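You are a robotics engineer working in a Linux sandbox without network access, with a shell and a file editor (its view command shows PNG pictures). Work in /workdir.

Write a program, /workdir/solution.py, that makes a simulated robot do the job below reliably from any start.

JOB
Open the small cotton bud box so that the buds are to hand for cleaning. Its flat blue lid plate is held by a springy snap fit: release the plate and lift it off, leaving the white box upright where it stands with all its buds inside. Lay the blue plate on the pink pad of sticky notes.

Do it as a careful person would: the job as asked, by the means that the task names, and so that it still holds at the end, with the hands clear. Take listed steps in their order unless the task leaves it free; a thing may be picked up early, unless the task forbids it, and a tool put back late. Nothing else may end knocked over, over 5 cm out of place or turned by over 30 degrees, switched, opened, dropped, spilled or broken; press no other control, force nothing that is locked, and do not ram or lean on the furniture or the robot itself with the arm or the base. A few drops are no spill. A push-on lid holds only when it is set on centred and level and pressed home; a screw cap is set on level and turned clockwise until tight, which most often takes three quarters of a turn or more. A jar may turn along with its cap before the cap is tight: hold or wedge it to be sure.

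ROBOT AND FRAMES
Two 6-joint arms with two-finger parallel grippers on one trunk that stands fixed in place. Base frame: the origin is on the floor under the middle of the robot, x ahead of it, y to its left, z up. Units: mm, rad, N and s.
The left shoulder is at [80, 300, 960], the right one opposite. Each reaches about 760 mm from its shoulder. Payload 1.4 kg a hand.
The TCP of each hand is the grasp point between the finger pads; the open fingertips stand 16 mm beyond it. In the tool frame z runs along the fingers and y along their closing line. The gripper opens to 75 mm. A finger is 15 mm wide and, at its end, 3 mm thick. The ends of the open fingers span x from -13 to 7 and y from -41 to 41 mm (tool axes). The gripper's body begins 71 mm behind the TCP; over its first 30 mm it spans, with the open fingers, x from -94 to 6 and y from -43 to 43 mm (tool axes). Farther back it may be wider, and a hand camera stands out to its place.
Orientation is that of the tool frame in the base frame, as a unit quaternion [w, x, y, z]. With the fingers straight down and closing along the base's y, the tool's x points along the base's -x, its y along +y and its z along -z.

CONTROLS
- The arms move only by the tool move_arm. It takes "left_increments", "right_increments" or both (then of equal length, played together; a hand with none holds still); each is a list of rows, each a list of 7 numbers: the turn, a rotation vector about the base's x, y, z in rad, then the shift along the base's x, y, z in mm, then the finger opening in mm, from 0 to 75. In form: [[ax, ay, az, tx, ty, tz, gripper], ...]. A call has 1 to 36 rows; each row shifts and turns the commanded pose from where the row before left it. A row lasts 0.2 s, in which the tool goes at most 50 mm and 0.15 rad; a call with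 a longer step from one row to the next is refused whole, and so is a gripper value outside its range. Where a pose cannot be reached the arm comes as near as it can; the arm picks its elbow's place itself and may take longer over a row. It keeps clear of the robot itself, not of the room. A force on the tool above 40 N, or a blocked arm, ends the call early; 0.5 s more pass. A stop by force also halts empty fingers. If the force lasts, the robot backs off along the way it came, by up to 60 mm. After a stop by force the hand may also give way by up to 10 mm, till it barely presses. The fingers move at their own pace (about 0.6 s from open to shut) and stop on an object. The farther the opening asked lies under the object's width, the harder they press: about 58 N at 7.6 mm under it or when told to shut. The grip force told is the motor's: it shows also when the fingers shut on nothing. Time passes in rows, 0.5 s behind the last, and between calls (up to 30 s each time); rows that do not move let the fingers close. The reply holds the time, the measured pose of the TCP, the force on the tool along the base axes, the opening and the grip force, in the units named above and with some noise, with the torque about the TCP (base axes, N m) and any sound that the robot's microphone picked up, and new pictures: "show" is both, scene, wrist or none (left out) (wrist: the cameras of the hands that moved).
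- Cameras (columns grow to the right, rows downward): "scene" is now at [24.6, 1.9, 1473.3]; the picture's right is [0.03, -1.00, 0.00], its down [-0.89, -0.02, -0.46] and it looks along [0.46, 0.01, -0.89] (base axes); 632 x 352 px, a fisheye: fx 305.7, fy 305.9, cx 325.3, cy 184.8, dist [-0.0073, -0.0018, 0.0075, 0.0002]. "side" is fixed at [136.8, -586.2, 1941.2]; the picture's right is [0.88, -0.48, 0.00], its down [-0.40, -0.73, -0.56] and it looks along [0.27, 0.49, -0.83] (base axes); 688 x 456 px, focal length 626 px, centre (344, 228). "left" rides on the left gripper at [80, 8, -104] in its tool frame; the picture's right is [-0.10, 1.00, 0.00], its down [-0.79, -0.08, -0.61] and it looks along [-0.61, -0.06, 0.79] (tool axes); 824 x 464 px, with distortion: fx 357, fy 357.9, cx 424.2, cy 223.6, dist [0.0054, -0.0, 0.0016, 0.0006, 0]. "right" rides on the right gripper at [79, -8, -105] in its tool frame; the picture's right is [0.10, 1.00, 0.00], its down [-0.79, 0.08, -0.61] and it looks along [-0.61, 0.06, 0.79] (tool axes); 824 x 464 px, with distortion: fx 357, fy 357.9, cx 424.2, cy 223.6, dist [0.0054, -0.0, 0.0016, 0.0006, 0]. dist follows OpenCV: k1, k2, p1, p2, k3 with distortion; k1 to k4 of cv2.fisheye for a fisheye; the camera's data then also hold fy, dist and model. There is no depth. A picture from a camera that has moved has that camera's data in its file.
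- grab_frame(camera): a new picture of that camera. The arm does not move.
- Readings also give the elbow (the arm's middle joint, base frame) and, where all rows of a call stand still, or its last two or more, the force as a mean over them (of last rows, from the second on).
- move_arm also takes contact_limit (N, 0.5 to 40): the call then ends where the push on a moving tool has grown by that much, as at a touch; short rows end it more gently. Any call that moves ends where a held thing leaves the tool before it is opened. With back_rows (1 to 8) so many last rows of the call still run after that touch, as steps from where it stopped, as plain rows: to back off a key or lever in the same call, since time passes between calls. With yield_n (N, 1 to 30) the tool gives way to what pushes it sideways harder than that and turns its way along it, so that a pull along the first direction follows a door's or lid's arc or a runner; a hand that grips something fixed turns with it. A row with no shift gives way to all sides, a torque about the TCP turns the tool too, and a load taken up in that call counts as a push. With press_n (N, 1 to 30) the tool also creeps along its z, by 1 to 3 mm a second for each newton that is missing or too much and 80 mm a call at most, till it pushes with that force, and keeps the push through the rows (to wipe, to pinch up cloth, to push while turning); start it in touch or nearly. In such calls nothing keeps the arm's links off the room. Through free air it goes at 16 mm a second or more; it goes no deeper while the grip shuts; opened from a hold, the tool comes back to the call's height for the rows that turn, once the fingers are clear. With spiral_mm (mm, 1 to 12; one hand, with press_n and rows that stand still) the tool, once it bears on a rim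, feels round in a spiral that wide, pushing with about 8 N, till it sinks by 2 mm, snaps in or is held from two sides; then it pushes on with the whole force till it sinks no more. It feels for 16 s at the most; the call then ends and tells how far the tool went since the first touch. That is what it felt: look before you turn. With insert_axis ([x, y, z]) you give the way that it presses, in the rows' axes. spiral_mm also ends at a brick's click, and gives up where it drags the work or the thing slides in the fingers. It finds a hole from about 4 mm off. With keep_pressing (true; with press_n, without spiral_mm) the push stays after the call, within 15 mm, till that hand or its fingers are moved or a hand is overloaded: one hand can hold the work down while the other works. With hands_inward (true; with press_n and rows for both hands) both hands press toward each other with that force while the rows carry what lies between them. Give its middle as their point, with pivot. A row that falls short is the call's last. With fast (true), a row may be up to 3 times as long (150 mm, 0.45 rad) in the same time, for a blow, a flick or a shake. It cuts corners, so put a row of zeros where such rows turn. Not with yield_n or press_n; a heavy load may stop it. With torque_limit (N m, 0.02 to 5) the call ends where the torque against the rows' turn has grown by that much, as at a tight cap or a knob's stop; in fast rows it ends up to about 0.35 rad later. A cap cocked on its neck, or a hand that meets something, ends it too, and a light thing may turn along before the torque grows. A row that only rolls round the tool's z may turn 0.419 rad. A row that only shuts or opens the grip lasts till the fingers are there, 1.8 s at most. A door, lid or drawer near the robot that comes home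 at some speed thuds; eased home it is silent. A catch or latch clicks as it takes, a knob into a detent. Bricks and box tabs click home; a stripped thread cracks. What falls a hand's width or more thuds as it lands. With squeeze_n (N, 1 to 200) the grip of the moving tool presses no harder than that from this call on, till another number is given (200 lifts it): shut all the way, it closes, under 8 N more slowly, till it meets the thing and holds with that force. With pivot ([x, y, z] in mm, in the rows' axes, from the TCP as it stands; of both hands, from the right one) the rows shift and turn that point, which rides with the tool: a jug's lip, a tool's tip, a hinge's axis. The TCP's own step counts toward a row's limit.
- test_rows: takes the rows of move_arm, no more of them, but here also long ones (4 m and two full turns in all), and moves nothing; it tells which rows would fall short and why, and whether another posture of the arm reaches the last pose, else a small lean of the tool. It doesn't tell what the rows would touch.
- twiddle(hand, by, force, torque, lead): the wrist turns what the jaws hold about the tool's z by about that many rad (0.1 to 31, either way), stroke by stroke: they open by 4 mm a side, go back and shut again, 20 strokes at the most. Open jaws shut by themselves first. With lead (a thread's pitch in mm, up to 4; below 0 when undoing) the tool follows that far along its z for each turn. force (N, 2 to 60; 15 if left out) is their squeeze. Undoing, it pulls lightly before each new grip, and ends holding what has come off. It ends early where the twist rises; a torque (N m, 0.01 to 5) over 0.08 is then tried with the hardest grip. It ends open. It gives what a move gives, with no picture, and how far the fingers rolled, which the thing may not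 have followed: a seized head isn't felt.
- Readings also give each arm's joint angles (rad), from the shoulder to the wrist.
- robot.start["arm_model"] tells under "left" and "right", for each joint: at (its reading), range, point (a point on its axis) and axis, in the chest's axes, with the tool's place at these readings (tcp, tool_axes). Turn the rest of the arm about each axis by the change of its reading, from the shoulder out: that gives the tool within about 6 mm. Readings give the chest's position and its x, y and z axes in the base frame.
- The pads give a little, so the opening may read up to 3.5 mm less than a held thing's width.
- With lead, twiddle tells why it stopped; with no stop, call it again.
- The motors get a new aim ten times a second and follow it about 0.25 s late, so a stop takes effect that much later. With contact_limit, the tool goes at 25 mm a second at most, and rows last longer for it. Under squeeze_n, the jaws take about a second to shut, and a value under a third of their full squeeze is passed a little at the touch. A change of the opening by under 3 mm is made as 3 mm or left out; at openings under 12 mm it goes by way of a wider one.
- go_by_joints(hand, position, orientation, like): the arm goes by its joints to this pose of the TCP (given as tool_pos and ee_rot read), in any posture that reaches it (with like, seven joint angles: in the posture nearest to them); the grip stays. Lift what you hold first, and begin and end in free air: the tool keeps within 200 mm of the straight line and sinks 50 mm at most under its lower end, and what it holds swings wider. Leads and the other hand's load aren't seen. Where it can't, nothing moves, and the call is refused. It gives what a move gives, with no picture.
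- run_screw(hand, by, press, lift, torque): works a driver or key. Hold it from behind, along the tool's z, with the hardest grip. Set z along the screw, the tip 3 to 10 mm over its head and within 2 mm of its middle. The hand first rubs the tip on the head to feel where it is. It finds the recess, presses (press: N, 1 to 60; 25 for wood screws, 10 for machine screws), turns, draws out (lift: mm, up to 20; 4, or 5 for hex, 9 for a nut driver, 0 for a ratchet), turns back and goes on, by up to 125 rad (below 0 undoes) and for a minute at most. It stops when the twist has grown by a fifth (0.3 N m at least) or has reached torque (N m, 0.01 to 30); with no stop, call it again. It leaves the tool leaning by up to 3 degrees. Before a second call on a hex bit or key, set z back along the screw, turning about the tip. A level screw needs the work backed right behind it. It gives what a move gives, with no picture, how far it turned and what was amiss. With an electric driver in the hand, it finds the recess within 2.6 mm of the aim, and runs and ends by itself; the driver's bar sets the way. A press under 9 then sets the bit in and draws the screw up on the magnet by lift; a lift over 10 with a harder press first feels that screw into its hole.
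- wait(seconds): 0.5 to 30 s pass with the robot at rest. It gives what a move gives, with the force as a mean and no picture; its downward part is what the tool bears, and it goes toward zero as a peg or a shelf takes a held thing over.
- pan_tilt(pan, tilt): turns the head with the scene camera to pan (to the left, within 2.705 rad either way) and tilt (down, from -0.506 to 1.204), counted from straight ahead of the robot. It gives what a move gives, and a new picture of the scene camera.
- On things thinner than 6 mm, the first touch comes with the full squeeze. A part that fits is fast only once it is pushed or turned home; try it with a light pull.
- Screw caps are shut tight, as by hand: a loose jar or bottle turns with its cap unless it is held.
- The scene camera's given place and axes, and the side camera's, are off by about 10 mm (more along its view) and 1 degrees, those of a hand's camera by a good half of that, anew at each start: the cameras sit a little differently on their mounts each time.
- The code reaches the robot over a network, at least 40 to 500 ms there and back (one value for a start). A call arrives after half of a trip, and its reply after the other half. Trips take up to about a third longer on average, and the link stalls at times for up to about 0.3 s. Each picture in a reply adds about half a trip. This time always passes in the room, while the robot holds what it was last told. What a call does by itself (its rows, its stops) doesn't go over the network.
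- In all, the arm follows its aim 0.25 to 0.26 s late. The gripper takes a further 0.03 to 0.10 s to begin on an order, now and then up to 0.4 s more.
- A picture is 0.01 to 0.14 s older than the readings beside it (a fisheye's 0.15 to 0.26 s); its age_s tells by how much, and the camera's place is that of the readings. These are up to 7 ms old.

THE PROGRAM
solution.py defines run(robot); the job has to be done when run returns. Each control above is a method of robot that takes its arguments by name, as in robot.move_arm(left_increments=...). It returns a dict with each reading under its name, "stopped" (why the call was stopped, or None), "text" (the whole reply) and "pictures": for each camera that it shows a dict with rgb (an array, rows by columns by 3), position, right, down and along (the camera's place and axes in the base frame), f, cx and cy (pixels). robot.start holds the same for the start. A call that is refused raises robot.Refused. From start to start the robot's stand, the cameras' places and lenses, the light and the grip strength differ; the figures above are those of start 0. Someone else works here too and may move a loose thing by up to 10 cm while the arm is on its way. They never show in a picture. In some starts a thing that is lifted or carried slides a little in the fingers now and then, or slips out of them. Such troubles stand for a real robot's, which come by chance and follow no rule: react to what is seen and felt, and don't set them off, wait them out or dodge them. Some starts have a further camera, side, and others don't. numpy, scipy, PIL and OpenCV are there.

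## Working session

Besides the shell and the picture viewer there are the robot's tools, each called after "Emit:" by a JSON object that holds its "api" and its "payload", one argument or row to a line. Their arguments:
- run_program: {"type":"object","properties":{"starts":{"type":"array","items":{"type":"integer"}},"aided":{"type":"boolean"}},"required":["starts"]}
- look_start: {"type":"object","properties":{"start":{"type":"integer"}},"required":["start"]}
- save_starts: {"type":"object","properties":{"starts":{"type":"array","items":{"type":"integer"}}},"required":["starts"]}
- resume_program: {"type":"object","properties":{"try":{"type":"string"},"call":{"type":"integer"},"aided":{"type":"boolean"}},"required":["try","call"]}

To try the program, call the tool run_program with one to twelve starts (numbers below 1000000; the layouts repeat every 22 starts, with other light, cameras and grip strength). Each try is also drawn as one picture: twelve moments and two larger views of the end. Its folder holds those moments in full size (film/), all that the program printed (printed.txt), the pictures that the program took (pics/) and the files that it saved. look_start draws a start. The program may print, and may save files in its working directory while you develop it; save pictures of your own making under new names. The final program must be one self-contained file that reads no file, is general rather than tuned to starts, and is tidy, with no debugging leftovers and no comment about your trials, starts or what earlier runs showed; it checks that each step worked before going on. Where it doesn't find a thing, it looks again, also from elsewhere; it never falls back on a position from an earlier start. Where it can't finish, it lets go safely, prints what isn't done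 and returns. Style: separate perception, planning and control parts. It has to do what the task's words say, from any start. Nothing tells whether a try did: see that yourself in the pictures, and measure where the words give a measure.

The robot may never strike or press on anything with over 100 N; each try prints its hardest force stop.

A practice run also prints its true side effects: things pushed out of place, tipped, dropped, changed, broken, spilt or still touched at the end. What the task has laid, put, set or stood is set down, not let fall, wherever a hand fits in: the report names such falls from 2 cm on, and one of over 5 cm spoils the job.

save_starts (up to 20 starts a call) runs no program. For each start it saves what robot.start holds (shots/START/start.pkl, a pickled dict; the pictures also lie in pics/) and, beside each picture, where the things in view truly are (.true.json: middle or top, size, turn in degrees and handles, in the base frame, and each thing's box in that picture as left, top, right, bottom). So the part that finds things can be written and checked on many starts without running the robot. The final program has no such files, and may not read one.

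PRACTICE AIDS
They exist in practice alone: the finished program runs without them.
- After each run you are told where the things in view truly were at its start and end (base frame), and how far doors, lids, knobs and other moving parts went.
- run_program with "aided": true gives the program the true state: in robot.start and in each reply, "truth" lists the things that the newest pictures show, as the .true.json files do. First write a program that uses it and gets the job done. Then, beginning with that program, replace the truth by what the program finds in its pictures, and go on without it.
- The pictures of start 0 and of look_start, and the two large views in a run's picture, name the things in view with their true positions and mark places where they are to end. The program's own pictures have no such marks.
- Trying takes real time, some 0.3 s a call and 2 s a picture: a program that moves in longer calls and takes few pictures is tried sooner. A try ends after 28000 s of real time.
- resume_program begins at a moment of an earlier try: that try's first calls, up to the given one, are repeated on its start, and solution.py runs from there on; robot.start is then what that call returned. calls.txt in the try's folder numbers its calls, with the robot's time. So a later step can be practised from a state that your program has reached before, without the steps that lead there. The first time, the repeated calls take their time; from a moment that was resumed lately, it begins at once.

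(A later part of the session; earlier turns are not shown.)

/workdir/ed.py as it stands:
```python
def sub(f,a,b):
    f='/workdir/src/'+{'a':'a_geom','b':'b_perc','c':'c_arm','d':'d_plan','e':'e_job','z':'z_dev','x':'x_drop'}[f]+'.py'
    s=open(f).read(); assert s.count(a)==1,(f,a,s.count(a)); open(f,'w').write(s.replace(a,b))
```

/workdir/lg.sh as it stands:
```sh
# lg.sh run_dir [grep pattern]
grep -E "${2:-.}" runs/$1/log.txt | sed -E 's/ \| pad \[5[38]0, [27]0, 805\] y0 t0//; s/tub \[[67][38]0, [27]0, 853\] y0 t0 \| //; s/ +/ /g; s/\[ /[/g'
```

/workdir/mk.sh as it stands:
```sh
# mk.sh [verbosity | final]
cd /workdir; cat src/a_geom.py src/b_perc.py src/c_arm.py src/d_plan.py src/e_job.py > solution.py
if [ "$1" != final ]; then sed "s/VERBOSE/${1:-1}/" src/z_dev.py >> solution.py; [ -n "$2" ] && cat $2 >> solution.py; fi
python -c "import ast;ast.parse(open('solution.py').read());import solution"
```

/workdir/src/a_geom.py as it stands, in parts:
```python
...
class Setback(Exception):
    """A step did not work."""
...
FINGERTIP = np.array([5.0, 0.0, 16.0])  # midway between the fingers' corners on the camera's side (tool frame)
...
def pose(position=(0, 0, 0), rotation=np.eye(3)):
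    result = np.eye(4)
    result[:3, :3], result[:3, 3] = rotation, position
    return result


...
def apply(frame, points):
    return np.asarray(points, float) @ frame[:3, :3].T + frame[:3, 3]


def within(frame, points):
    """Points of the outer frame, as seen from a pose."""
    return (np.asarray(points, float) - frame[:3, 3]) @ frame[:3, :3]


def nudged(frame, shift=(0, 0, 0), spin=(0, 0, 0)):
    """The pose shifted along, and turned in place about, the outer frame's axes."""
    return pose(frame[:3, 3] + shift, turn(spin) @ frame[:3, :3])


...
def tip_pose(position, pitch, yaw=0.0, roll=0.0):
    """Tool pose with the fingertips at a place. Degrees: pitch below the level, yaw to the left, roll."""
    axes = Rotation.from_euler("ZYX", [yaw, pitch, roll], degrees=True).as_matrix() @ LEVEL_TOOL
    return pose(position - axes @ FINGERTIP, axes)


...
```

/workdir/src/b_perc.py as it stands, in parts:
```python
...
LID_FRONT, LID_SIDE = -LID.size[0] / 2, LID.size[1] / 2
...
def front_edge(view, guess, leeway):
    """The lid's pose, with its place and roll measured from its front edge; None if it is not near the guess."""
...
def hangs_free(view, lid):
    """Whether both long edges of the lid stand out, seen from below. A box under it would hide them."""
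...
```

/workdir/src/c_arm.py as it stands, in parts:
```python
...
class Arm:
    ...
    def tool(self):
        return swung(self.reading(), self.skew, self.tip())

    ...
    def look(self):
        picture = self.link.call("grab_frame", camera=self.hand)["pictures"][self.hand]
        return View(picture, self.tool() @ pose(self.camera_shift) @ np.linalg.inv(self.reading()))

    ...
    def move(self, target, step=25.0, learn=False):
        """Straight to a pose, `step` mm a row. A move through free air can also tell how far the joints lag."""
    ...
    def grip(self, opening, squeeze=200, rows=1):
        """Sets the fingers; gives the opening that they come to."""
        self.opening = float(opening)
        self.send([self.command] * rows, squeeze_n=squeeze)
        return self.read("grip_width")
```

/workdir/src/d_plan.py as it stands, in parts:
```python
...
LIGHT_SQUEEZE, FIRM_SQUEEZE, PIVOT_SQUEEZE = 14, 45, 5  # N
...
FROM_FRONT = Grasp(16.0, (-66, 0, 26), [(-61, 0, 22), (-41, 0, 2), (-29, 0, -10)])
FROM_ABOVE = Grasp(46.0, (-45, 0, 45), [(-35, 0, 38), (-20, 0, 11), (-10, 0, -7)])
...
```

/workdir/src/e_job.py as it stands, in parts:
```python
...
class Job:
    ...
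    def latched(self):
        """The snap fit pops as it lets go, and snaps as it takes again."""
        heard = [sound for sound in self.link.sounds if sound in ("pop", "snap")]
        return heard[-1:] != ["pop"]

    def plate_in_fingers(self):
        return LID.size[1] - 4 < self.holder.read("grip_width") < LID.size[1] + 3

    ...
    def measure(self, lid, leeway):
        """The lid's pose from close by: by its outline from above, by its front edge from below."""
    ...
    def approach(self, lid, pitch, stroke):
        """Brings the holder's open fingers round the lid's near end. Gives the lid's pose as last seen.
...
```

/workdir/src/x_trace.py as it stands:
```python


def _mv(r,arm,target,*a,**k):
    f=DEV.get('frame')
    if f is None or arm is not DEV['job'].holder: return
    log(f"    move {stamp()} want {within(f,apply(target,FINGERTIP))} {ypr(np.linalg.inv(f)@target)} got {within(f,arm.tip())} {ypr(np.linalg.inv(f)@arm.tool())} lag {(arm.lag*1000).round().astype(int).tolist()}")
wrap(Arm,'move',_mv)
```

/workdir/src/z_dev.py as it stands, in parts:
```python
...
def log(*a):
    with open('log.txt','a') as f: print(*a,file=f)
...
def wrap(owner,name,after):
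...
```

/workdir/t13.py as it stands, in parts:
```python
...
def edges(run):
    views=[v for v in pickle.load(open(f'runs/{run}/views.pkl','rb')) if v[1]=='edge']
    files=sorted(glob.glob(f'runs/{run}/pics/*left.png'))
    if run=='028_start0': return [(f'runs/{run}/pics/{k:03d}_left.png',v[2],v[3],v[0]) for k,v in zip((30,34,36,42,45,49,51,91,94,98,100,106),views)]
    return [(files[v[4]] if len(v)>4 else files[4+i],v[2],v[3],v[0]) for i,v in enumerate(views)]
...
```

View /workdir/m0.png

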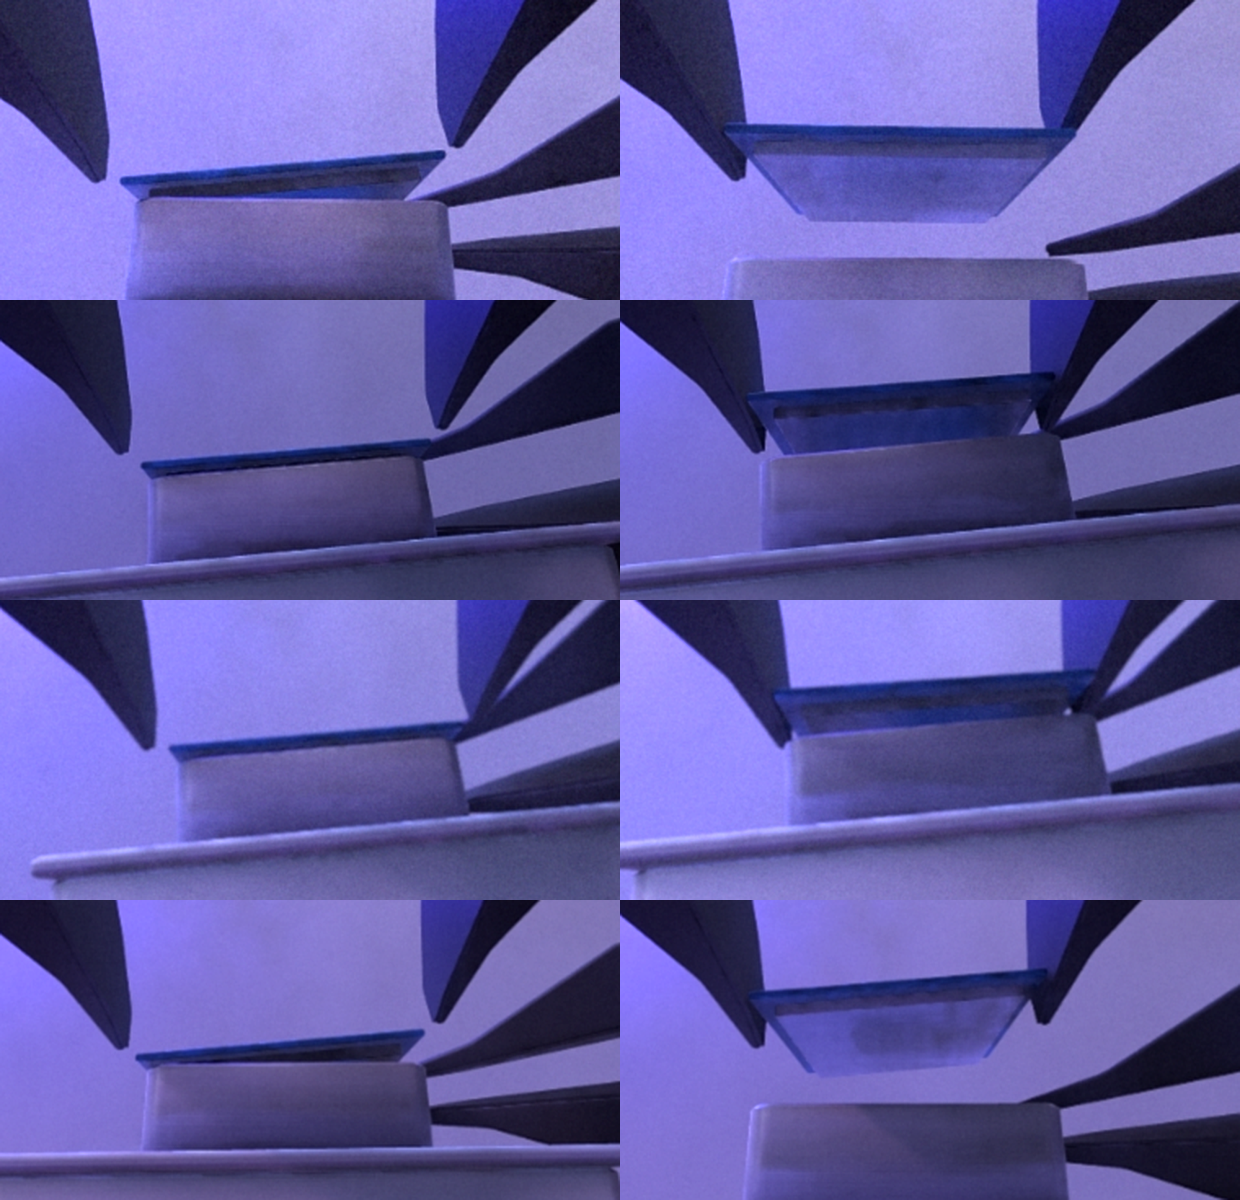

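```bash
cd /workdir && sh lg.sh 046_start23 | awk '/== release/{p=1} p' | sed -n 1,22p | cut -c1-150; python - <<'EOF'
from ed import sub
sub('d','''def choose_grip(arms, lid):''','''def bite(tool, lid):
    """How far the higher of the two fingertips reaches under the top of the plate."""
    return -within(lid, apply(tool, [FINGERTIP + (0, side * LID_SIDE, 0) for side in (-1, 1)]))[:, 2].max()


def choose_grip(arms, lid):''')
sub('d','''LANDING_PITCH = 42.0 ''','''LEAST_BITE = 3.5  # held with less, the plate may spring out of the fingers
LANDING_PITCH = 42.0 ''')
sub('e','''    def grip_plate(self, lid, grasp):
        """Grips the loose plate by its long edges. Gives its pose."""
        self.holder.move(lid @ tip_pose(grasp.lookout, grasp.pitch), 10, learn=True)
        lid = self.approach(self.measure(lid, 25), grasp.pitch, grasp.stroke)
        self.holder.grip(self.NARROWEST, LIGHT_SQUEEZE, rows=4)
        if self.latched():
            raise Setback("the plate has snapped in again")
        if not self.plate_in_fingers():
            self.holder.move(nudged(self.holder.tool(), (-8, 0, 8)), 3)
            raise Setback("the fingers missed the plate")
        return lid
''','''    def straddle(self, lid, grasp):
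        """Brings the open fingers beside the long edges of the loose plate. Gives its pose."""
        self.holder.move(lid @ tip_pose(grasp.lookout, grasp.pitch), 10, learn=True)
        return self.approach(self.measure(lid, 25), grasp.pitch, grasp.stroke)

    def straddle_on_box(self, lid):
        """Does so until the camera shows that neither finger has come down on top of the plate."""
        for _ in range(4):
            lid = self.measure(self.straddle(lid, FROM_FRONT), 12)
            if bite(self.holder.tool(), lid) > LEAST_BITE + 1:
                return lid
        raise Setback("the fingers do not get round the plate")

    def grip_plate(self):
        self.holder.grip(self.NARROWEST, LIGHT_SQUEEZE, rows=4)
        if self.latched():
            raise Setback("the plate has snapped in again")
        if not self.plate_in_fingers():
            self.holder.move(nudged(self.holder.tool(), (-8, 0, 8)), 3)
            raise Setback("the fingers missed the plate")
''')
sub('e','''        """Lifts the loose plate, makes sure that the box stays behind, and draws the plate back."""
        holder = self.holder
        lid = self.grip_plate(lid, FROM_FRONT)
''','''        """Lifts the loose plate, makes sure that it is well held and the box stays behind, and draws it back."""
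        holder = self.holder
        lid = self.straddle_on_box(lid)
        self.grip_plate()
''')
sub('e','''        view, lifted = holder.look(), holder.tool() @ np.linalg.inv(gripped) @ lid
        seen = front_edge(view, lifted, 15)
        if not hangs_free(view, lifted if seen is None else seen):
            holder.move(gripped, 3)
''','''        view, expected = holder.look(), holder.tool() @ np.linalg.inv(gripped) @ lid
        seen = front_edge(view, expected, 15)
        lifted = expected if seen is None else seen
        if bite(holder.tool(), lifted) < LEAST_BITE:
            holder.move(gripped, 3)
            raise Setback("the fingers barely hold the plate")
        if not hangs_free(view, lifted):
            holder.move(gripped, 3)
''')
sub('e','''        self.grip_plate(lid, FROM_ABOVE)
''','''        self.straddle(lid, FROM_ABOVE)
        self.grip_plate()
''')
sub('z','''wrap(None,'hangs_free',_free)''','''wrap(None,'hangs_free',_free)
wrap(None,'bite',lambda r,*a: log('  bite %.1f'%r))''')
EOF
sh mk.sh 1 src/x_trace.py
cat > lift.sh <<'EOF'
for d in runs/$1; do echo -n "${d#runs/} "; awk '/== pry/{p=1} p&&/grip right/{printf "o%s ", $5} p&&/ edge /{e=$0; match($0,/roll [-0-9.]+/); printf "%s ", substr($0,RSTART+5,RLENGTH-5)} / bite /{match(e,/tip \[[^]]*\]/); printf "%s B%s ", substr(e,RSTART+4,RLENGTH-4),$2} /== release/{printf "| "} /underside/{printf "%s %s %s ;; ", $2,$3,$4; p=0}' $d/log.txt | sed -E 's/ +/ /g'; echo; done
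EOF
```

```text
== release #50 t71 
 edge #52 t73 moved [1.2 5.7 6.4] roll -9.8 tip [-67.4 -7. 12.7] [16.3 2.7 8.8]
 edge #55 t77 None
 !! take_from_box: the plate is not where it was
== withdraw #58 t85 
 grip left 75.0 -> 75.0 g0.0 #59 t86 tip [701.6 28.5 926.1] 
== withdraw #62 t92 
 spot blue plate [697.3 18.8 975.7] [0. 0. 2.8]
 grip left 75.0 -> 75.0 g0.1 #66 t96 tip [571.4 229. 1071.5] 
 locate blue plate #68 t99 [742.9 43.5 927.6] [-1.6 0.1 9.1] moved [46.8 22.4 -48.2] tip [-229.4 0.2 122.2]
 locate blue plate #70 t101 [741.6 37.6 914.7] [-1.4 1. 9.2] moved [-2.3 -5.3 -13.1] tip [-113.8 5.9 62.3]
 edge #72 t104 moved [3.9 -9.1 12.3] roll -4.1 tip [-75.2 13.2 3.9] [17.2 1.1 4.1]
 edge #75 t109 moved [-1.3 -1.6 -1.4] roll -4.1 tip [-40.8 2.7 4.6] [15.9 0.4 0.3]
 edge #78 t113 moved [-0.1 -0.2 0. ] roll -4.1 tip [-40. -0.8 3.7] [15.8 -0.2 -0. ]
 slide [10.8 0.8 -13.9] -> [716.7 21. 925.1]
 grip left 58.0 -> 67.1 g15.1 #80 t118 tip [718.6 21. 925.2] 
 edge #82 t120 moved [-2.3 -2.4 -1.5] roll -3.5 tip [-25.7 0.5 0.1] [15. -0.2 -0.7]
 underside True 0.18
 grip left 58.0 -> 66.8 g44.1 #83 t122 tip [717.5 21.2 930.3] 
== withdraw #84 t124 
== take_from_box #85 t127 
 locate pink pad #87 t129 [585.8 33.1 806.4] [1.2 -0.6 3.5] moved [4.5 12.6 -13. ] tip [-86.6 -4.5 93.7]
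```

Emit:
{"api": "run_program", "payload": {
  "starts": [55,58,59,60,61,62,63,64,65,66,67,68]
}}

```text
start 55: the program ran to its end; ended at 130 s after 104 calls; force stops 0; side effects: none; picture: runs/055_start55/film.png
truly, at the start (base frame, mm): cotton bud box middle [680.0, 20.0, 921.0], turned 0.0 degrees; black USB plug middle [543.0, 193.0, 804.0], turned -59.0 degrees; black USB lead middle [568.0, 361.0, 802.0]; inspection lamp switch middle [530.0, 540.0, 822.0], turned to 0.0 degrees (shut 0.0, open 14.0); white USB lead middle [524.0, 555.0, 809.0]; sticky notes middle [530.0, 20.0, 805.0], turned 0.0 degrees; inspection lamp middle [600.0, 573.0, 955.0], turned 20.0 degrees; second black USB plug middle [786.0, 284.0, 804.0], turned -42.0 degrees; toner tub lid middle [680.0, 20.0, 907.0], turned 0.0 degrees; cotton bud box lid middle [680.0, 20.0, 932.0], turned 0.0 degrees; beige toner tub middle [680.0, 20.0, 853.0], turned 0.0 degrees; dark grey laptop middle [564.0, 230.0, 521.0], turned -90.0 degrees; black laptop lid middle [568.0, 192.0, 510.0], turned to -0.0 degrees (shut 0.0, open 135.0); black laptop middle [568.0, 192.0, 497.0], turned -91.0 degrees
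truly, at the end (base frame, mm): cotton bud box middle [681.0, 24.0, 921.0], turned 1.0 degrees; black USB plug middle [543.0, 193.0, 804.0], turned -59.0 degrees; toner tub lid middle [680.0, 20.0, 907.0], turned 0.0 degrees; black USB lead middle [568.0, 361.0, 802.0]; cotton bud box lid middle [534.0, 22.0, 812.0], turned 1.0 degrees; beige toner tub middle [680.0, 20.0, 853.0], turned 0.0 degrees; sticky notes middle [530.0, 20.0, 805.0], turned 0.0 degrees; second white USB plug middle [644.0, 439.0, 804.0], turned -23.0 degrees; second black USB plug middle [786.0, 284.0, 804.0], turned -42.0 degrees; inspection lamp middle [600.0, 573.0, 955.0], turned 20.0 degrees; pen pot middle [860.0, 200.0, 849.0], turned 0.0 degrees; white USB lead middle [524.0, 555.0, 809.0]
truly, parts that move: inspection lamp switch turns from 0 (shut) to 14 (open) degrees: 0 at the start, 0 to 0 on the way, 0 at the end; black laptop lid turns from 0 (shut) to 135 (open) degrees: -0 at the start, -0 to -0 on the way, -0 at the end
Done: the box is open and its plate lies on the pad.

start 58: the program ran to its end; ended at 120 s after 92 calls; force stops 0; side effects: none; picture: runs/055_start58/film.png
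truly, at the start (base frame, mm): cotton bud box middle [730.0, 20.0, 921.0], turned 0.0 degrees; black USB plug middle [593.0, 193.0, 804.0], turned -59.0 degrees; black USB lead middle [618.0, 361.0, 802.0]; inspection lamp switch middle [580.0, 540.0, 822.0], turned to 0.0 degrees (shut 0.0, open 14.0); white USB lead middle [574.0, 555.0, 809.0]; second white USB plug middle [694.0, 439.0, 804.0], turned -23.0 degrees; sticky notes middle [580.0, 20.0, 805.0], turned 0.0 degrees; inspection lamp middle [650.0, 573.0, 955.0], turned 20.0 degrees; dark grey laptop middle [614.0, 230.0, 521.0], turned -90.0 degrees; toner tub lid middle [730.0, 20.0, 907.0], turned 0.0 degrees; cotton bud box lid middle [730.0, 20.0, 932.0], turned 0.0 degrees; beige toner tub middle [730.0, 20.0, 853.0], turned 0.0 degrees; second black USB plug middle [836.0, 284.0, 804.0], turned -42.0 degrees; black laptop lid middle [618.0, 192.0, 510.0], turned to -0.0 degrees (shut 0.0, open 135.0)
truly, at the end (base frame, mm): cotton bud box middle [732.0, 22.0, 921.0], turned 1.0 degrees; black USB plug middle [593.0, 193.0, 804.0], turned -59.0 degrees; black USB lead middle [618.0, 361.0, 802.0]; toner tub lid middle [730.0, 20.0, 907.0], turned 0.0 degrees; cotton bud box lid middle [584.0, 18.0, 812.0], turned -1.0 degrees; sticky notes middle [580.0, 20.0, 805.0], turned 0.0 degrees; beige toner tub middle [730.0, 20.0, 853.0], turned 0.0 degrees; second white USB plug middle [694.0, 439.0, 804.0], turned -23.0 degrees; second black USB plug middle [836.0, 284.0, 804.0], turned -42.0 degrees; inspection lamp middle [650.0, 573.0, 955.0], turned 20.0 degrees; inspection lamp switch middle [580.0, 540.0, 822.0], turned to 0.0 degrees (shut 0.0, open 14.0); pen pot middle [910.0, 200.0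, 849.0], turned 0.0 degrees; white USB lead middle [574.0, 555.0, 809.0]
truly, parts that move: inspection lamp switch turns from 0 (shut) to 14 (open) degrees: 0 at the start, 0 to 0 on the way, 0 at the end; black laptop lid turns from 0 (shut) to 135 (open) degrees: -0 at the start, -0 to -0 on the way, -0 at the end
Done: the box is open and its plate lies on the pad.

start 59: the program ran to its end; ended at 162 s after 117 calls; force stops 0; side effects: none; picture: runs/055_start59/film.png
truly, at the start (base frame, mm): cotton bud box middle [680.0, 20.0, 921.0], turned 0.0 degrees; black USB plug middle [543.0, 193.0, 804.0], turned -59.0 degrees; black USB lead middle [568.0, 361.0, 802.0]; inspection lamp switch middle [530.0, 540.0, 822.0], turned to 0.0 degrees (shut 0.0, open 14.0); white USB lead middle [524.0, 555.0, 809.0]; second white USB plug middle [644.0, 439.0, 804.0], turned -23.0 degrees; sticky notes middle [530.0, 20.0, 805.0], turned 0.0 degrees; inspection lamp middle [600.0, 573.0, 955.0], turned 20.0 degrees; second black USB plug middle [786.0, 284.0, 804.0], turned -42.0 degrees; toner tub lid middle [680.0, 20.0, 907.0], turned 0.0 degrees; beige toner tub middle [680.0, 20.0, 853.0], turned 0.0 degrees; cotton bud box lid middle [680.0, 20.0, 932.0], turned 0.0 degrees; dark grey laptop middle [564.0, 230.0, 521.0], turned -90.0 degrees; black laptop lid middle [568.0, 192.0, 510.0], turned to -0.0 degrees (shut 0.0, open 135.0); black laptop middle [568.0, 192.0, 497.0], turned -91.0 degrees
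truly, at the end (base frame, mm): cotton bud box middle [681.0, 23.0, 921.0], turned 3.0 degrees; black USB plug middle [543.0, 193.0, 804.0], turned -59.0 degrees; toner tub lid middle [680.0, 20.0, 907.0], turned 0.0 degrees; black USB lead middle [568.0, 361.0, 802.0]; cotton bud box lid middle [531.0, 19.0, 812.0], turned 0.0 degrees; beige toner tub middle [680.0, 20.0, 853.0], turned 0.0 degrees; sticky notes middle [535.0, 17.0, 805.0], turned 0.0 degrees; second white USB plug middle [644.0, 439.0, 804.0], turned -23.0 degrees; second black USB plug middle [786.0, 284.0, 804.0], turned -42.0 degrees; inspection lamp middle [600.0, 573.0, 955.0], turned 20.0 degrees; pen pot middle [860.0, 200.0, 849.0], turned 0.0 degrees; white USB lead middle [524.0, 555.0, 809.0]
truly, parts that move: inspection lamp switch turns from 0 (shut) to 14 (open) degrees: 0 at the start, 0 to 0 on the way, 0 at the end; black laptop lid turns from 0 (shut) to 135 (open) degrees: -0 at the start, -0 to -0 on the way, -0 at the end
Setback: the left arm was stopped (stopped in row 10 (left hand): the held thing left the tool; the commanded pose is now the measured one).
Setback: the right arm was stopped (stopped in row 1 (left hand): the held thing left the tool; the commanded pose is now the measured one).
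Done: the box is open and its plate lies on the pad.

start 60: the program ran to its end; ended at 118 s after 87 calls; force stops 0; side effects: none; picture: runs/055_start60/film.png
truly, at the start (base frame, mm): cotton bud box middle [680.0, 20.0, 921.0], turned 0.0 degrees; black USB plug middle [543.0, 193.0, 804.0], turned -59.0 degrees; black USB lead middle [568.0, 361.0, 802.0]; inspection lamp switch middle [530.0, 540.0, 822.0], turned to 0.0 degrees (shut 0.0, open 14.0); second white USB plug middle [644.0, 439.0, 804.0], turned -23.0 degrees; white USB lead middle [524.0, 555.0, 809.0]; sticky notes middle [530.0, 20.0, 805.0], turned 0.0 degrees; inspection lamp middle [600.0, 573.0, 955.0], turned 20.0 degrees; second black USB plug middle [786.0, 284.0, 804.0], turned -42.0 degrees; toner tub lid middle [680.0, 20.0, 907.0], turned 0.0 degrees; cotton bud box lid middle [680.0, 20.0, 932.0], turned 0.0 degrees; beige toner tub middle [680.0, 20.0, 853.0], turned 0.0 degrees; dark grey laptop middle [564.0, 230.0, 521.0], turned -90.0 degrees; black laptop lid middle [568.0, 192.0, 510.0], turned to -0.0 degrees (shut 0.0, open 135.0); black laptop middle [568.0, 192.0, 497.0], turned -91.0 degrees
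truly, at the end (base frame, mm): cotton bud box middle [682.0, 25.0, 921.0], turned 0.0 degrees; black USB plug middle [543.0, 193.0, 804.0], turned -59.0 degrees; toner tub lid middle [680.0, 20.0, 907.0], turned 0.0 degrees; black USB lead middle [568.0, 361.0, 802.0]; cotton bud box lid middle [529.0, 20.0, 812.0], turned 1.0 degrees; beige toner tub middle [680.0, 20.0, 853.0], turned 0.0 degrees; sticky notes middle [534.0, 21.0, 805.0], turned -3.0 degrees; second white USB plug middle [644.0, 439.0, 804.0], turned -23.0 degrees; second black USB plug middle [786.0, 284.0, 804.0], turned -42.0 degrees; inspection lamp middle [600.0, 573.0, 955.0], turned 20.0 degrees; pen pot middle [860.0, 200.0, 849.0], turned 0.0 degrees; white USB lead middle [524.0, 555.0, 809.0]
truly, parts that move: inspection lamp switch turns from 0 (shut) to 14 (open) degrees: 0 at the start, 0 to 0 on the way, 0 at the end; black laptop lid turns from 0 (shut) to 135 (open) degrees: -0 at the start, -0 to -0 on the way, -0 at the end
Done: the box is open and its plate lies on the pad.

start 61: the program ran to its end; ended at 212 s after 127 calls; force stops 0; side effects: none; picture: runs/055_start61/film.png
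truly, at the start (base frame, mm): cotton bud box middle [680.0, 20.0, 921.0], turned 0.0 degrees; black USB plug middle [543.0, 193.0, 804.0], turned -59.0 degrees; black USB lead middle [568.0, 361.0, 802.0]; inspection lamp switch middle [530.0, 540.0, 822.0], turned to 0.0 degrees (shut 0.0, open 14.0); second white USB plug middle [644.0, 439.0, 804.0], turned -23.0 degrees; white USB lead middle [524.0, 555.0, 809.0]; sticky notes middle [530.0, 20.0, 805.0], turned 0.0 degrees; inspection lamp middle [600.0, 573.0, 955.0], turned 20.0 degrees; second black USB plug middle [786.0, 284.0, 804.0], turned -42.0 degrees; toner tub lid middle [680.0, 20.0, 907.0], turned 0.0 degrees; cotton bud box lid middle [680.0, 20.0, 932.0], turned 0.0 degrees; beige toner tub middle [680.0, 20.0, 853.0], turned 0.0 degrees; dark grey laptop middle [564.0, 230.0, 521.0], turned -90.0 degrees; black laptop lid middle [568.0, 192.0, 510.0], turned to -0.0 degrees (shut 0.0, open 135.0); black laptop middle [568.0, 192.0, 497.0], turned -91.0 degrees
truly, at the end (base frame, mm): cotton bud box middle [682.0, 24.0, 921.0], turned -1.0 degrees; black USB plug middle [543.0, 193.0, 804.0], turned -59.0 degrees; toner tub lid middle [680.0, 20.0, 907.0], turned 0.0 degrees; black USB lead middle [568.0, 361.0, 802.0]; cotton bud box lid middle [536.0, 22.0, 812.0], turned -7.0 degrees; beige toner tub middle [680.0, 20.0, 853.0], turned 0.0 degrees; sticky notes middle [539.0, 21.0, 805.0], turned -7.0 degrees; second white USB plug middle [644.0, 439.0, 804.0], turned -23.0 degrees; second black USB plug middle [786.0, 284.0, 804.0], turned -42.0 degrees; pen pot middle [860.0, 200.0, 849.0], turned 0.0 degrees; inspection lamp middle [600.0, 573.0, 955.0], turned 20.0 degrees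; inspection lamp switch middle [530.0, 540.0, 822.0], turned to 0.0 degrees (shut 0.0, open 14.0); white USB lead middle [524.0, 555.0, 809.0]
truly, parts that move: inspection lamp switch turns from 0 (shut) to 14 (open) degrees: 0 at the start, 0 to 0 on the way, 0 at the end; black laptop lid turns from 0 (shut) to 135 (open) degrees: -0 at the start, -0 to -0 on the way, -0 at the end
Setback: the left arm was stopped (stopped in row 6 (left hand): the held thing left the tool; the commanded pose is now the measured one).
Done: the box is open and its plate lies on the pad.

start 62: the program ran to its end; ended at 123 s after 93 calls; force stops 0; side effects: none; picture: runs/055_start62/film.png
truly, at the start (base frame, mm): cotton bud box middle [680.0, 20.0, 921.0], turned 0.0 degrees; black USB lead middle [568.0, 361.0, 802.0]; black USB plug middle [543.0, 193.0, 804.0], turned -59.0 degrees; inspection lamp switch middle [530.0, 540.0, 822.0], turned to 0.0 degrees (shut 0.0, open 14.0); white USB lead middle [524.0, 555.0, 809.0]; second white USB plug middle [644.0, 439.0, 804.0], turned -23.0 degrees; inspection lamp middle [600.0, 573.0, 955.0], turned 20.0 degrees; sticky notes middle [530.0, 20.0, 805.0], turned 0.0 degrees; second black USB plug middle [786.0, 284.0, 804.0], turned -42.0 degrees; toner tub lid middle [680.0, 20.0, 907.0], turned 0.0 degrees; cotton bud box lid middle [680.0, 20.0, 932.0], turned 0.0 degrees; beige toner tub middle [680.0, 20.0, 853.0], turned 0.0 degrees; dark grey laptop middle [564.0, 230.0, 521.0], turned -90.0 degrees; black laptop lid middle [568.0, 192.0, 510.0], turned to -0.0 degrees (shut 0.0, open 135.0); black laptop middle [568.0, 192.0, 497.0], turned -91.0 degrees
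truly, at the end (base frame, mm): cotton bud box middle [681.0, 25.0, 921.0], turned 1.0 degrees; black USB plug middle [543.0, 193.0, 804.0], turned -59.0 degrees; toner tub lid middle [680.0, 20.0, 907.0], turned 0.0 degrees; black USB lead middle [568.0, 361.0, 802.0]; cotton bud box lid middle [533.0, 23.0, 812.0], turned 1.0 degrees; beige toner tub middle [680.0, 20.0, 853.0], turned 0.0 degrees; sticky notes middle [530.0, 20.0, 805.0], turned 0.0 degrees; second white USB plug middle [644.0, 439.0, 804.0], turned -23.0 degrees; second black USB plug middle [786.0, 284.0, 804.0], turned -42.0 degrees; pen pot middle [860.0, 200.0, 849.0], turned 0.0 degrees; inspection lamp middle [600.0, 573.0, 955.0], turned 20.0 degrees; white USB lead middle [524.0, 555.0, 809.0]
truly, parts that move: inspection lamp switch turns from 0 (shut) to 14 (open) degrees: 0 at the start, 0 to 0 on the way, 0 at the end; black laptop lid turns from 0 (shut) to 135 (open) degrees: -0 at the start, -0 to -0 on the way, -0 at the end; dark grey laptop lid turns from 0 (shut) to 135 (open) degrees: 92 at the start, 92 to 92 on the way, 92 at the end
Done: the box is open and its plate lies on the pad.

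start 63: the program ran to its end; ended at 137 s after 94 calls; force stops 0; side effects: none; picture: runs/055_start63/film.png
truly, at the start (base frame, mm): cotton bud box middle [680.0, 20.0, 921.0], turned 0.0 degrees; black USB plug middle [543.0, 193.0, 804.0], turned -59.0 degrees; black USB lead middle [568.0, 361.0, 802.0]; inspection lamp switch middle [530.0, 540.0, 822.0], turned to 0.0 degrees (shut 0.0, open 14.0); white USB lead middle [524.0, 555.0, 809.0]; second white USB plug middle [644.0, 439.0, 804.0], turned -23.0 degrees; sticky notes middle [530.0, 20.0, 805.0], turned 0.0 degrees; inspection lamp middle [600.0, 573.0, 955.0], turned 20.0 degrees; second black USB plug middle [786.0, 284.0, 804.0], turned -42.0 degrees; toner tub lid middle [680.0, 20.0, 907.0], turned 0.0 degrees; cotton bud box lid middle [680.0, 20.0, 932.0], turned 0.0 degrees; beige toner tub middle [680.0, 20.0, 853.0], turned 0.0 degrees; dark grey laptop middle [564.0, 230.0, 521.0], turned -90.0 degrees; black laptop lid middle [568.0, 192.0, 510.0], turned to -0.0 degrees (shut 0.0, open 135.0); black laptop middle [568.0, 192.0, 497.0], turned -91.0 degrees
truly, at the end (base frame, mm): cotton bud box middle [681.0, 25.0, 921.0], turned 0.0 degrees; black USB plug middle [543.0, 193.0, 804.0], turned -59.0 degrees; toner tub lid middle [680.0, 20.0, 907.0], turned 0.0 degrees; black USB lead middle [568.0, 361.0, 802.0]; cotton bud box lid middle [534.0, 23.0, 812.0], turned 0.0 degrees; beige toner tub middle [680.0, 20.0, 853.0], turned 0.0 degrees; sticky notes middle [530.0, 20.0, 805.0], turned 0.0 degrees; second white USB plug middle [644.0, 439.0, 804.0], turned -23.0 degrees; second black USB plug middle [786.0, 284.0, 804.0], turned -42.0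 degrees; inspection lamp middle [600.0, 573.0, 955.0], turned 20.0 degrees; pen pot middle [860.0, 200.0, 849.0], turned 0.0 degrees; white USB lead middle [524.0, 555.0, 809.0]
truly, parts that move: inspection lamp switch turns from 0 (shut) to 14 (open) degrees: 0 at the start, 0 to 0 on the way, 0 at the end; black laptop lid turns from 0 (shut) to 135 (open) degrees: -0 at the start, -0 to -0 on the way, -0 at the end
Done: the box is open and its plate lies on the pad.

start 64: the program ran to its end; ended at 121 s after 84 calls; force stops 0; side effects: none; picture: runs/055_start64/film.png
truly, at the start (base frame, mm): cotton bud box middle [680.0, 20.0, 921.0], turned 0.0 degrees; black USB plug middle [543.0, 193.0, 804.0], turned -59.0 degrees; black USB lead middle [568.0, 361.0, 802.0]; inspection lamp switch middle [530.0, 540.0, 822.0], turned to 0.0 degrees (shut 0.0, open 14.0); second white USB plug middle [644.0, 439.0, 804.0], turned -23.0 degrees; white USB lead middle [524.0, 555.0, 809.0]; sticky notes middle [530.0, 20.0, 805.0], turned 0.0 degrees; inspection lamp middle [600.0, 573.0, 955.0], turned 20.0 degrees; second black USB plug middle [786.0, 284.0, 804.0], turned -42.0 degrees; toner tub lid middle [680.0, 20.0, 907.0], turned 0.0 degrees; cotton bud box lid middle [680.0, 20.0, 932.0], turned 0.0 degrees; beige toner tub middle [680.0, 20.0, 853.0], turned 0.0 degrees; dark grey laptop middle [564.0, 230.0, 521.0], turned -90.0 degrees; black laptop lid middle [568.0, 192.0, 510.0], turned to -0.0 degrees (shut 0.0, open 135.0); black laptop middle [568.0, 192.0, 497.0], turned -91.0 degrees
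truly, at the end (base frame, mm): cotton bud box middle [680.0, 21.0, 921.0], turned 2.0 degrees; black USB plug middle [543.0, 193.0, 804.0], turned -59.0 degrees; toner tub lid middle [680.0, 20.0, 907.0], turned 0.0 degrees; black USB lead middle [568.0, 361.0, 802.0]; cotton bud box lid middle [532.0, 16.0, 812.0], turned -1.0 degrees; beige toner tub middle [680.0, 20.0, 853.0], turned 0.0 degrees; sticky notes middle [534.0, 20.0, 805.0], turned -3.0 degrees; second white USB plug middle [644.0, 439.0, 804.0], turned -23.0 degrees; second black USB plug middle [786.0, 284.0, 804.0], turned -42.0 degrees; inspection lamp middle [600.0, 573.0, 955.0], turned 20.0 degrees; pen pot middle [860.0, 200.0, 849.0], turned 0.0 degrees; white USB lead middle [524.0, 555.0, 809.0]
truly, parts that move: inspection lamp switch turns from 0 (shut) to 14 (open) degrees: 0 at the start, 0 to 0 on the way, 0 at the end; black laptop lid turns from 0 (shut) to 135 (open) degrees: -0 at the start, -0 to -0 on the way, -0 at the end
Done: the box is open and its plate lies on the pad.

start 65: the program ran to its end; ended at 148 s after 97 calls; force stops 0; side effects: none; picture: runs/055_start65/film.png
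truly, at the start (base frame, mm): cotton bud box middle [680.0, 20.0, 921.0], turned 0.0 degrees; black USB plug middle [543.0, 193.0, 804.0], turned -59.0 degrees; black USB lead middle [568.0, 361.0, 802.0]; inspection lamp switch middle [530.0, 540.0, 822.0], turned to 0.0 degrees (shut 0.0, open 14.0); second white USB plug middle [644.0, 439.0, 804.0], turned -23.0 degrees; white USB lead middle [524.0, 555.0, 809.0]; sticky notes middle [530.0, 20.0, 805.0], turned 0.0 degrees; inspection lamp middle [600.0, 573.0, 955.0], turned 20.0 degrees; second black USB plug middle [786.0, 284.0, 804.0], turned -42.0 degrees; toner tub lid middle [680.0, 20.0, 907.0], turned 0.0 degrees; cotton bud box lid middle [680.0, 20.0, 932.0], turned 0.0 degrees; beige toner tub middle [680.0, 20.0, 853.0], turned 0.0 degrees; dark grey laptop middle [564.0, 230.0, 521.0], turned -90.0 degrees; black laptop lid middle [568.0, 192.0, 510.0], turned to -0.0 degrees (shut 0.0, open 135.0); black laptop middle [568.0, 192.0, 497.0], turned -91.0 degrees
truly, at the end (base frame, mm): cotton bud box middle [680.0, 21.0, 921.0], turned 1.0 degrees; black USB plug middle [543.0, 193.0, 804.0], turned -59.0 degrees; toner tub lid middle [680.0, 20.0, 907.0], turned 0.0 degrees; black USB lead middle [568.0, 361.0, 802.0]; cotton bud box lid middle [535.0, 22.0, 812.0], turned 1.0 degrees; beige toner tub middle [680.0, 20.0, 853.0], turned 0.0 degrees; sticky notes middle [532.0, 20.0, 805.0], turned -1.0 degrees; second white USB plug middle [644.0, 439.0, 804.0], turned -23.0 degrees; second black USB plug middle [786.0, 284.0, 804.0], turned -42.0 degrees; inspection lamp middle [600.0, 573.0, 955.0], turned 20.0 degrees; pen pot middle [860.0, 200.0, 849.0], turned 0.0 degrees;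 white USB lead middle [524.0, 555.0, 809.0]
truly, parts that move: inspection lamp switch turns from 0 (shut) to 14 (open) degrees: 0 at the start, 0 to 0 on the way, 0 at the end; black laptop lid turns from 0 (shut) to 135 (open) degrees: -0 at the start, -0 to -0 on the way, -0 at the end
Done: the box is open and its plate lies on the pad.

start 66: the program ran to its end; ended at 116 s after 87 calls; force stops 0; side effects: none; picture: runs/055_start66/film.png
truly, at the start (base frame, mm): cotton bud box middle [680.0, 70.0, 921.0], turned 0.0 degrees; black USB plug middle [543.0, 243.0, 804.0], turned -59.0 degrees; black USB lead middle [568.0, 411.0, 802.0]; sticky notes middle [530.0, 70.0, 805.0], turned 0.0 degrees; second white USB plug middle [644.0, 489.0, 804.0], turned -23.0 degrees; white USB lead middle [524.0, 605.0, 809.0]; inspection lamp middle [600.0, 623.0, 955.0], turned 20.0 degrees; toner tub lid middle [680.0, 70.0, 907.0], turned 0.0 degrees; cotton bud box lid middle [680.0, 70.0, 932.0], turned 0.0 degrees; beige toner tub middle [680.0, 70.0, 853.0], turned 0.0 degrees; second black USB plug middle [786.0, 334.0, 804.0], turned -42.0 degrees; dark grey laptop middle [564.0, 280.0, 521.0], turned -90.0 degrees; black laptop lid middle [568.0, 242.0, 510.0], turned to -0.0 degrees (shut 0.0, open 135.0); black laptop middle [568.0, 242.0, 497.0], turned -91.0 degrees
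truly, at the end (base frame, mm): cotton bud box middle [681.0, 75.0, 921.0], turned 2.0 degrees; toner tub lid middle [679.0, 70.0, 907.0], turned 0.0 degrees; black USB plug middle [543.0, 243.0, 804.0], turned -59.0 degrees; cotton bud box lid middle [529.0, 71.0, 812.0], turned 1.0 degrees; beige toner tub middle [679.0, 70.0, 853.0], turned 0.0 degrees; sticky notes middle [535.0, 67.0, 805.0], turned 1.0 degrees; black USB lead middle [568.0, 411.0, 802.0]; second black USB plug middle [786.0, 334.0, 804.0], turned -42.0 degrees; pen pot middle [860.0, 250.0, 849.0], turned 0.0 degrees; second white USB plug middle [644.0, 489.0, 804.0], turned -23.0 degrees; inspection lamp middle [600.0, 623.0, 955.0], turned 20.0 degrees
truly, parts that move: black laptop lid turns from 0 (shut) to 135 (open) degrees: -0 at the start, -0 to -0 on the way, -0 at the end
Done: the box is open and its plate lies on the pad.

start 67: the program ran to its end; ended at 291 s after 167 calls; force stops 0; side effects: none; picture: runs/055_start67/film.png
truly, at the start (base frame, mm): cotton bud box middle [730.0, 20.0, 921.0], turned 0.0 degrees; black USB plug middle [593.0, 193.0, 804.0], turned -59.0 degrees; black USB lead middle [618.0, 361.0, 802.0]; inspection lamp switch middle [580.0, 540.0, 822.0], turned to 0.0 degrees (shut 0.0, open 14.0); white USB lead middle [574.0, 555.0, 809.0]; second white USB plug middle [694.0, 439.0, 804.0], turned -23.0 degrees; sticky notes middle [580.0, 20.0, 805.0], turned 0.0 degrees; inspection lamp middle [650.0, 573.0, 955.0], turned 20.0 degrees; dark grey laptop lid middle [715.0, 229.0, 627.0], turned to 92.0 degrees (shut 0.0, open 135.0); dark grey laptop middle [614.0, 230.0, 521.0], turned -90.0 degrees; toner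 tub lid middle [730.0, 20.0, 907.0], turned 0.0 degrees; cotton bud box lid middle [730.0, 20.0, 932.0], turned 0.0 degrees; beige toner tub middle [730.0, 20.0, 853.0], turned 0.0 degrees; second black USB plug middle [836.0, 284.0, 804.0], turned -42.0 degrees
truly, at the end (base frame, mm): cotton bud box middle [735.0, 31.0, 921.0], turned 1.0 degrees; black USB plug middle [593.0, 193.0, 804.0], turned -59.0 degrees; black USB lead middle [618.0, 361.0, 802.0]; toner tub lid middle [730.0, 24.0, 907.0], turned -1.0 degrees; cotton bud box lid middle [585.0, 21.0, 812.0], turned 0.0 degrees; sticky notes middle [580.0, 20.0, 805.0], turned 0.0 degrees; beige toner tub middle [730.0, 24.0, 853.0], turned -1.0 degrees; second white USB plug middle [694.0, 439.0, 804.0], turned -23.0 degrees; inspection lamp middle [650.0, 573.0, 955.0], turned 20.0 degrees; second black USB plug middle [836.0, 284.0, 804.0], turned -42.0 degrees; white USB lead middle [574.0, 555.0, 809.0]; pen pot middle [910.0, 200.0, 849.0], turned 0.0 degrees
truly, parts that move: inspection lamp switch turns from 0 (shut) to 14 (open) degrees: 0 at the start, 0 to 0 on the way, 0 at the end; dark grey laptop lid turns from 0 (shut) to 135 (open) degrees: 92 at the start, 92 to 92 on the way, 92 at the end; black laptop lid turns from 0 (shut) to 135 (open) degrees: -0 at the start, -0 to -0 on the way, -0 at the end
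Setback: the left arm was stopped (stopped in row 4 (left hand): the arm was blocked; the commanded pose is now the measured one).
Done: the box is open and its plate lies on the pad.

start 68: the program ran to its end; ended at 116 s after 87 calls; force stops 0; side effects: none; picture: runs/055_start68/film.png
truly, at the start (base frame, mm): cotton bud box middle [680.0, 20.0, 921.0], turned 0.0 degrees; black USB plug middle [543.0, 193.0, 804.0], turned -59.0 degrees; black USB lead middle [568.0, 361.0, 802.0]; inspection lamp switch middle [530.0, 540.0, 822.0], turned to 0.0 degrees (shut 0.0, open 14.0); second white USB plug middle [644.0, 439.0, 804.0], turned -23.0 degrees; white USB lead middle [524.0, 555.0, 809.0]; sticky notes middle [530.0, 20.0, 805.0], turned 0.0 degrees; inspection lamp middle [600.0, 573.0, 955.0], turned 20.0 degrees; second black USB plug middle [786.0, 284.0, 804.0], turned -42.0 degrees; toner tub lid middle [680.0, 20.0, 907.0], turned 0.0 degrees; beige toner tub middle [680.0, 20.0, 853.0], turned 0.0 degrees; cotton bud box lid middle [680.0, 20.0, 932.0], turned 0.0 degrees; dark grey laptop middle [564.0, 230.0, 521.0], turned -90.0 degrees; black laptop lid middle [568.0, 192.0, 510.0], turned to -0.0 degrees (shut 0.0, open 135.0); black laptop middle [568.0, 192.0, 497.0], turned -91.0 degrees
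truly, at the end (base frame, mm): cotton bud box middle [681.0, 21.0, 921.0], turned 1.0 degrees; black USB plug middle [543.0, 193.0, 804.0], turned -59.0 degrees; toner tub lid middle [680.0, 20.0, 907.0], turned 0.0 degrees; black USB lead middle [568.0, 361.0, 802.0]; cotton bud box lid middle [543.0, 24.0, 812.0], turned -2.0 degrees; beige toner tub middle [680.0, 20.0, 853.0], turned 0.0 degrees; sticky notes middle [529.0, 21.0, 805.0], turned 0.0 degrees; second white USB plug middle [644.0, 439.0, 804.0], turned -23.0 degrees; second black USB plug middle [786.0, 284.0, 804.0], turned -42.0 degrees; pen pot middle [860.0, 200.0, 849.0], turned 0.0 degrees; inspection lamp middle [600.0, 573.0, 955.0], turned 20.0 degrees; white USB lead middle [524.0, 555.0, 809.0]
truly, parts that move: inspection lamp switch turns from 0 (shut) to 14 (open) degrees: 0 at the start, 0 to 0 on the way, 0 at the end; black laptop lid turns from 0 (shut) to 135 (open) degrees: -0 at the start, -0 to -0 on the way, -0 at the end
Done: the box is open and its plate lies on the pad.
```

```bash
cd /workdir && ls && cat mk.sh && wc -l src/*.py && cat lg.sh lift.sh
```

```text
an1.py
body.py
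crop.py
devlib.py
dl.sh
ed.py
ends.py
geo.py
kin.py
lg.sh
lift.sh
list.py
m0.png
m1.png
mk.sh
mont.py
old
pics
pnp.py
runs
shots
solution.py
src
st.py
start0
t1.py
t10.py
t11.py
t12.py
t13.py
t14.py
t15.py
t16.py
t17.py
t18.py
t19.py
t2.py
t20.py
t21.py
t22.py
t23.py
t24.py
t25.py
t26.py
t27.py
t28.py
t29.py
t3.py
t30.py
t31.py
t32.py
t33.py
t34.py
t35.py
t36.py
t37.py
t38.py
t39.py
t4.py
t40.py
t41.py
t42.py
t43.py
t5.py
t6.py
t7.py
t8.py
t9.py
vis.py
# mk.sh [verbosity | final]
cd /workdir; cat src/a_geom.py src/b_perc.py src/c_arm.py src/d_plan.py src/e_job.py > solution.py
if [ "$1" != final ]; then sed "s/VERBOSE/${1:-1}/" src/z_dev.py >> solution.py; [ -n "$2" ] && cat $2 >> solution.py; fi
python -c "import ast;ast.parse(open('solution.py').read());import solution"
   88 src/a_geom.py
  312 src/b_perc.py
  183 src/c_arm.py
  128 src/d_plan.py
  380 src/e_job.py
   57 src/x_drop.py
   17 src/x_force.py
   28 src/x_move.py
    7 src/x_trace.py
   82 src/z_dev.py
 1282 total
# lg.sh run_dir [grep pattern]
grep -E "${2:-.}" runs/$1/log.txt | sed -E 's/ \| pad \[5[38]0, [27]0, 805\] y0 t0//; s/tub \[[67][38]0, [27]0, 853\] y0 t0 \| //; s/ +/ /g; s/\[ /[/g'
for d in runs/$1; do echo -n "${d#runs/} "; awk '/== pry/{p=1} p&&/grip right/{printf "o%s ", $5} p&&/ edge /{e=$0; match($0,/roll [-0-9.]+/); printf "%s ", substr($0,RSTART+5,RLENGTH-5)} / bite /{match(e,/tip \[[^]]*\]/); printf "%s B%s ", substr(e,RSTART+4,RLENGTH-4),$2} /== release/{printf "| "} /underside/{printf "%s %s %s ;; ", $2,$3,$4; p=0}' $d/log.txt | sed -E 's/ +/ /g'; echo; done
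```

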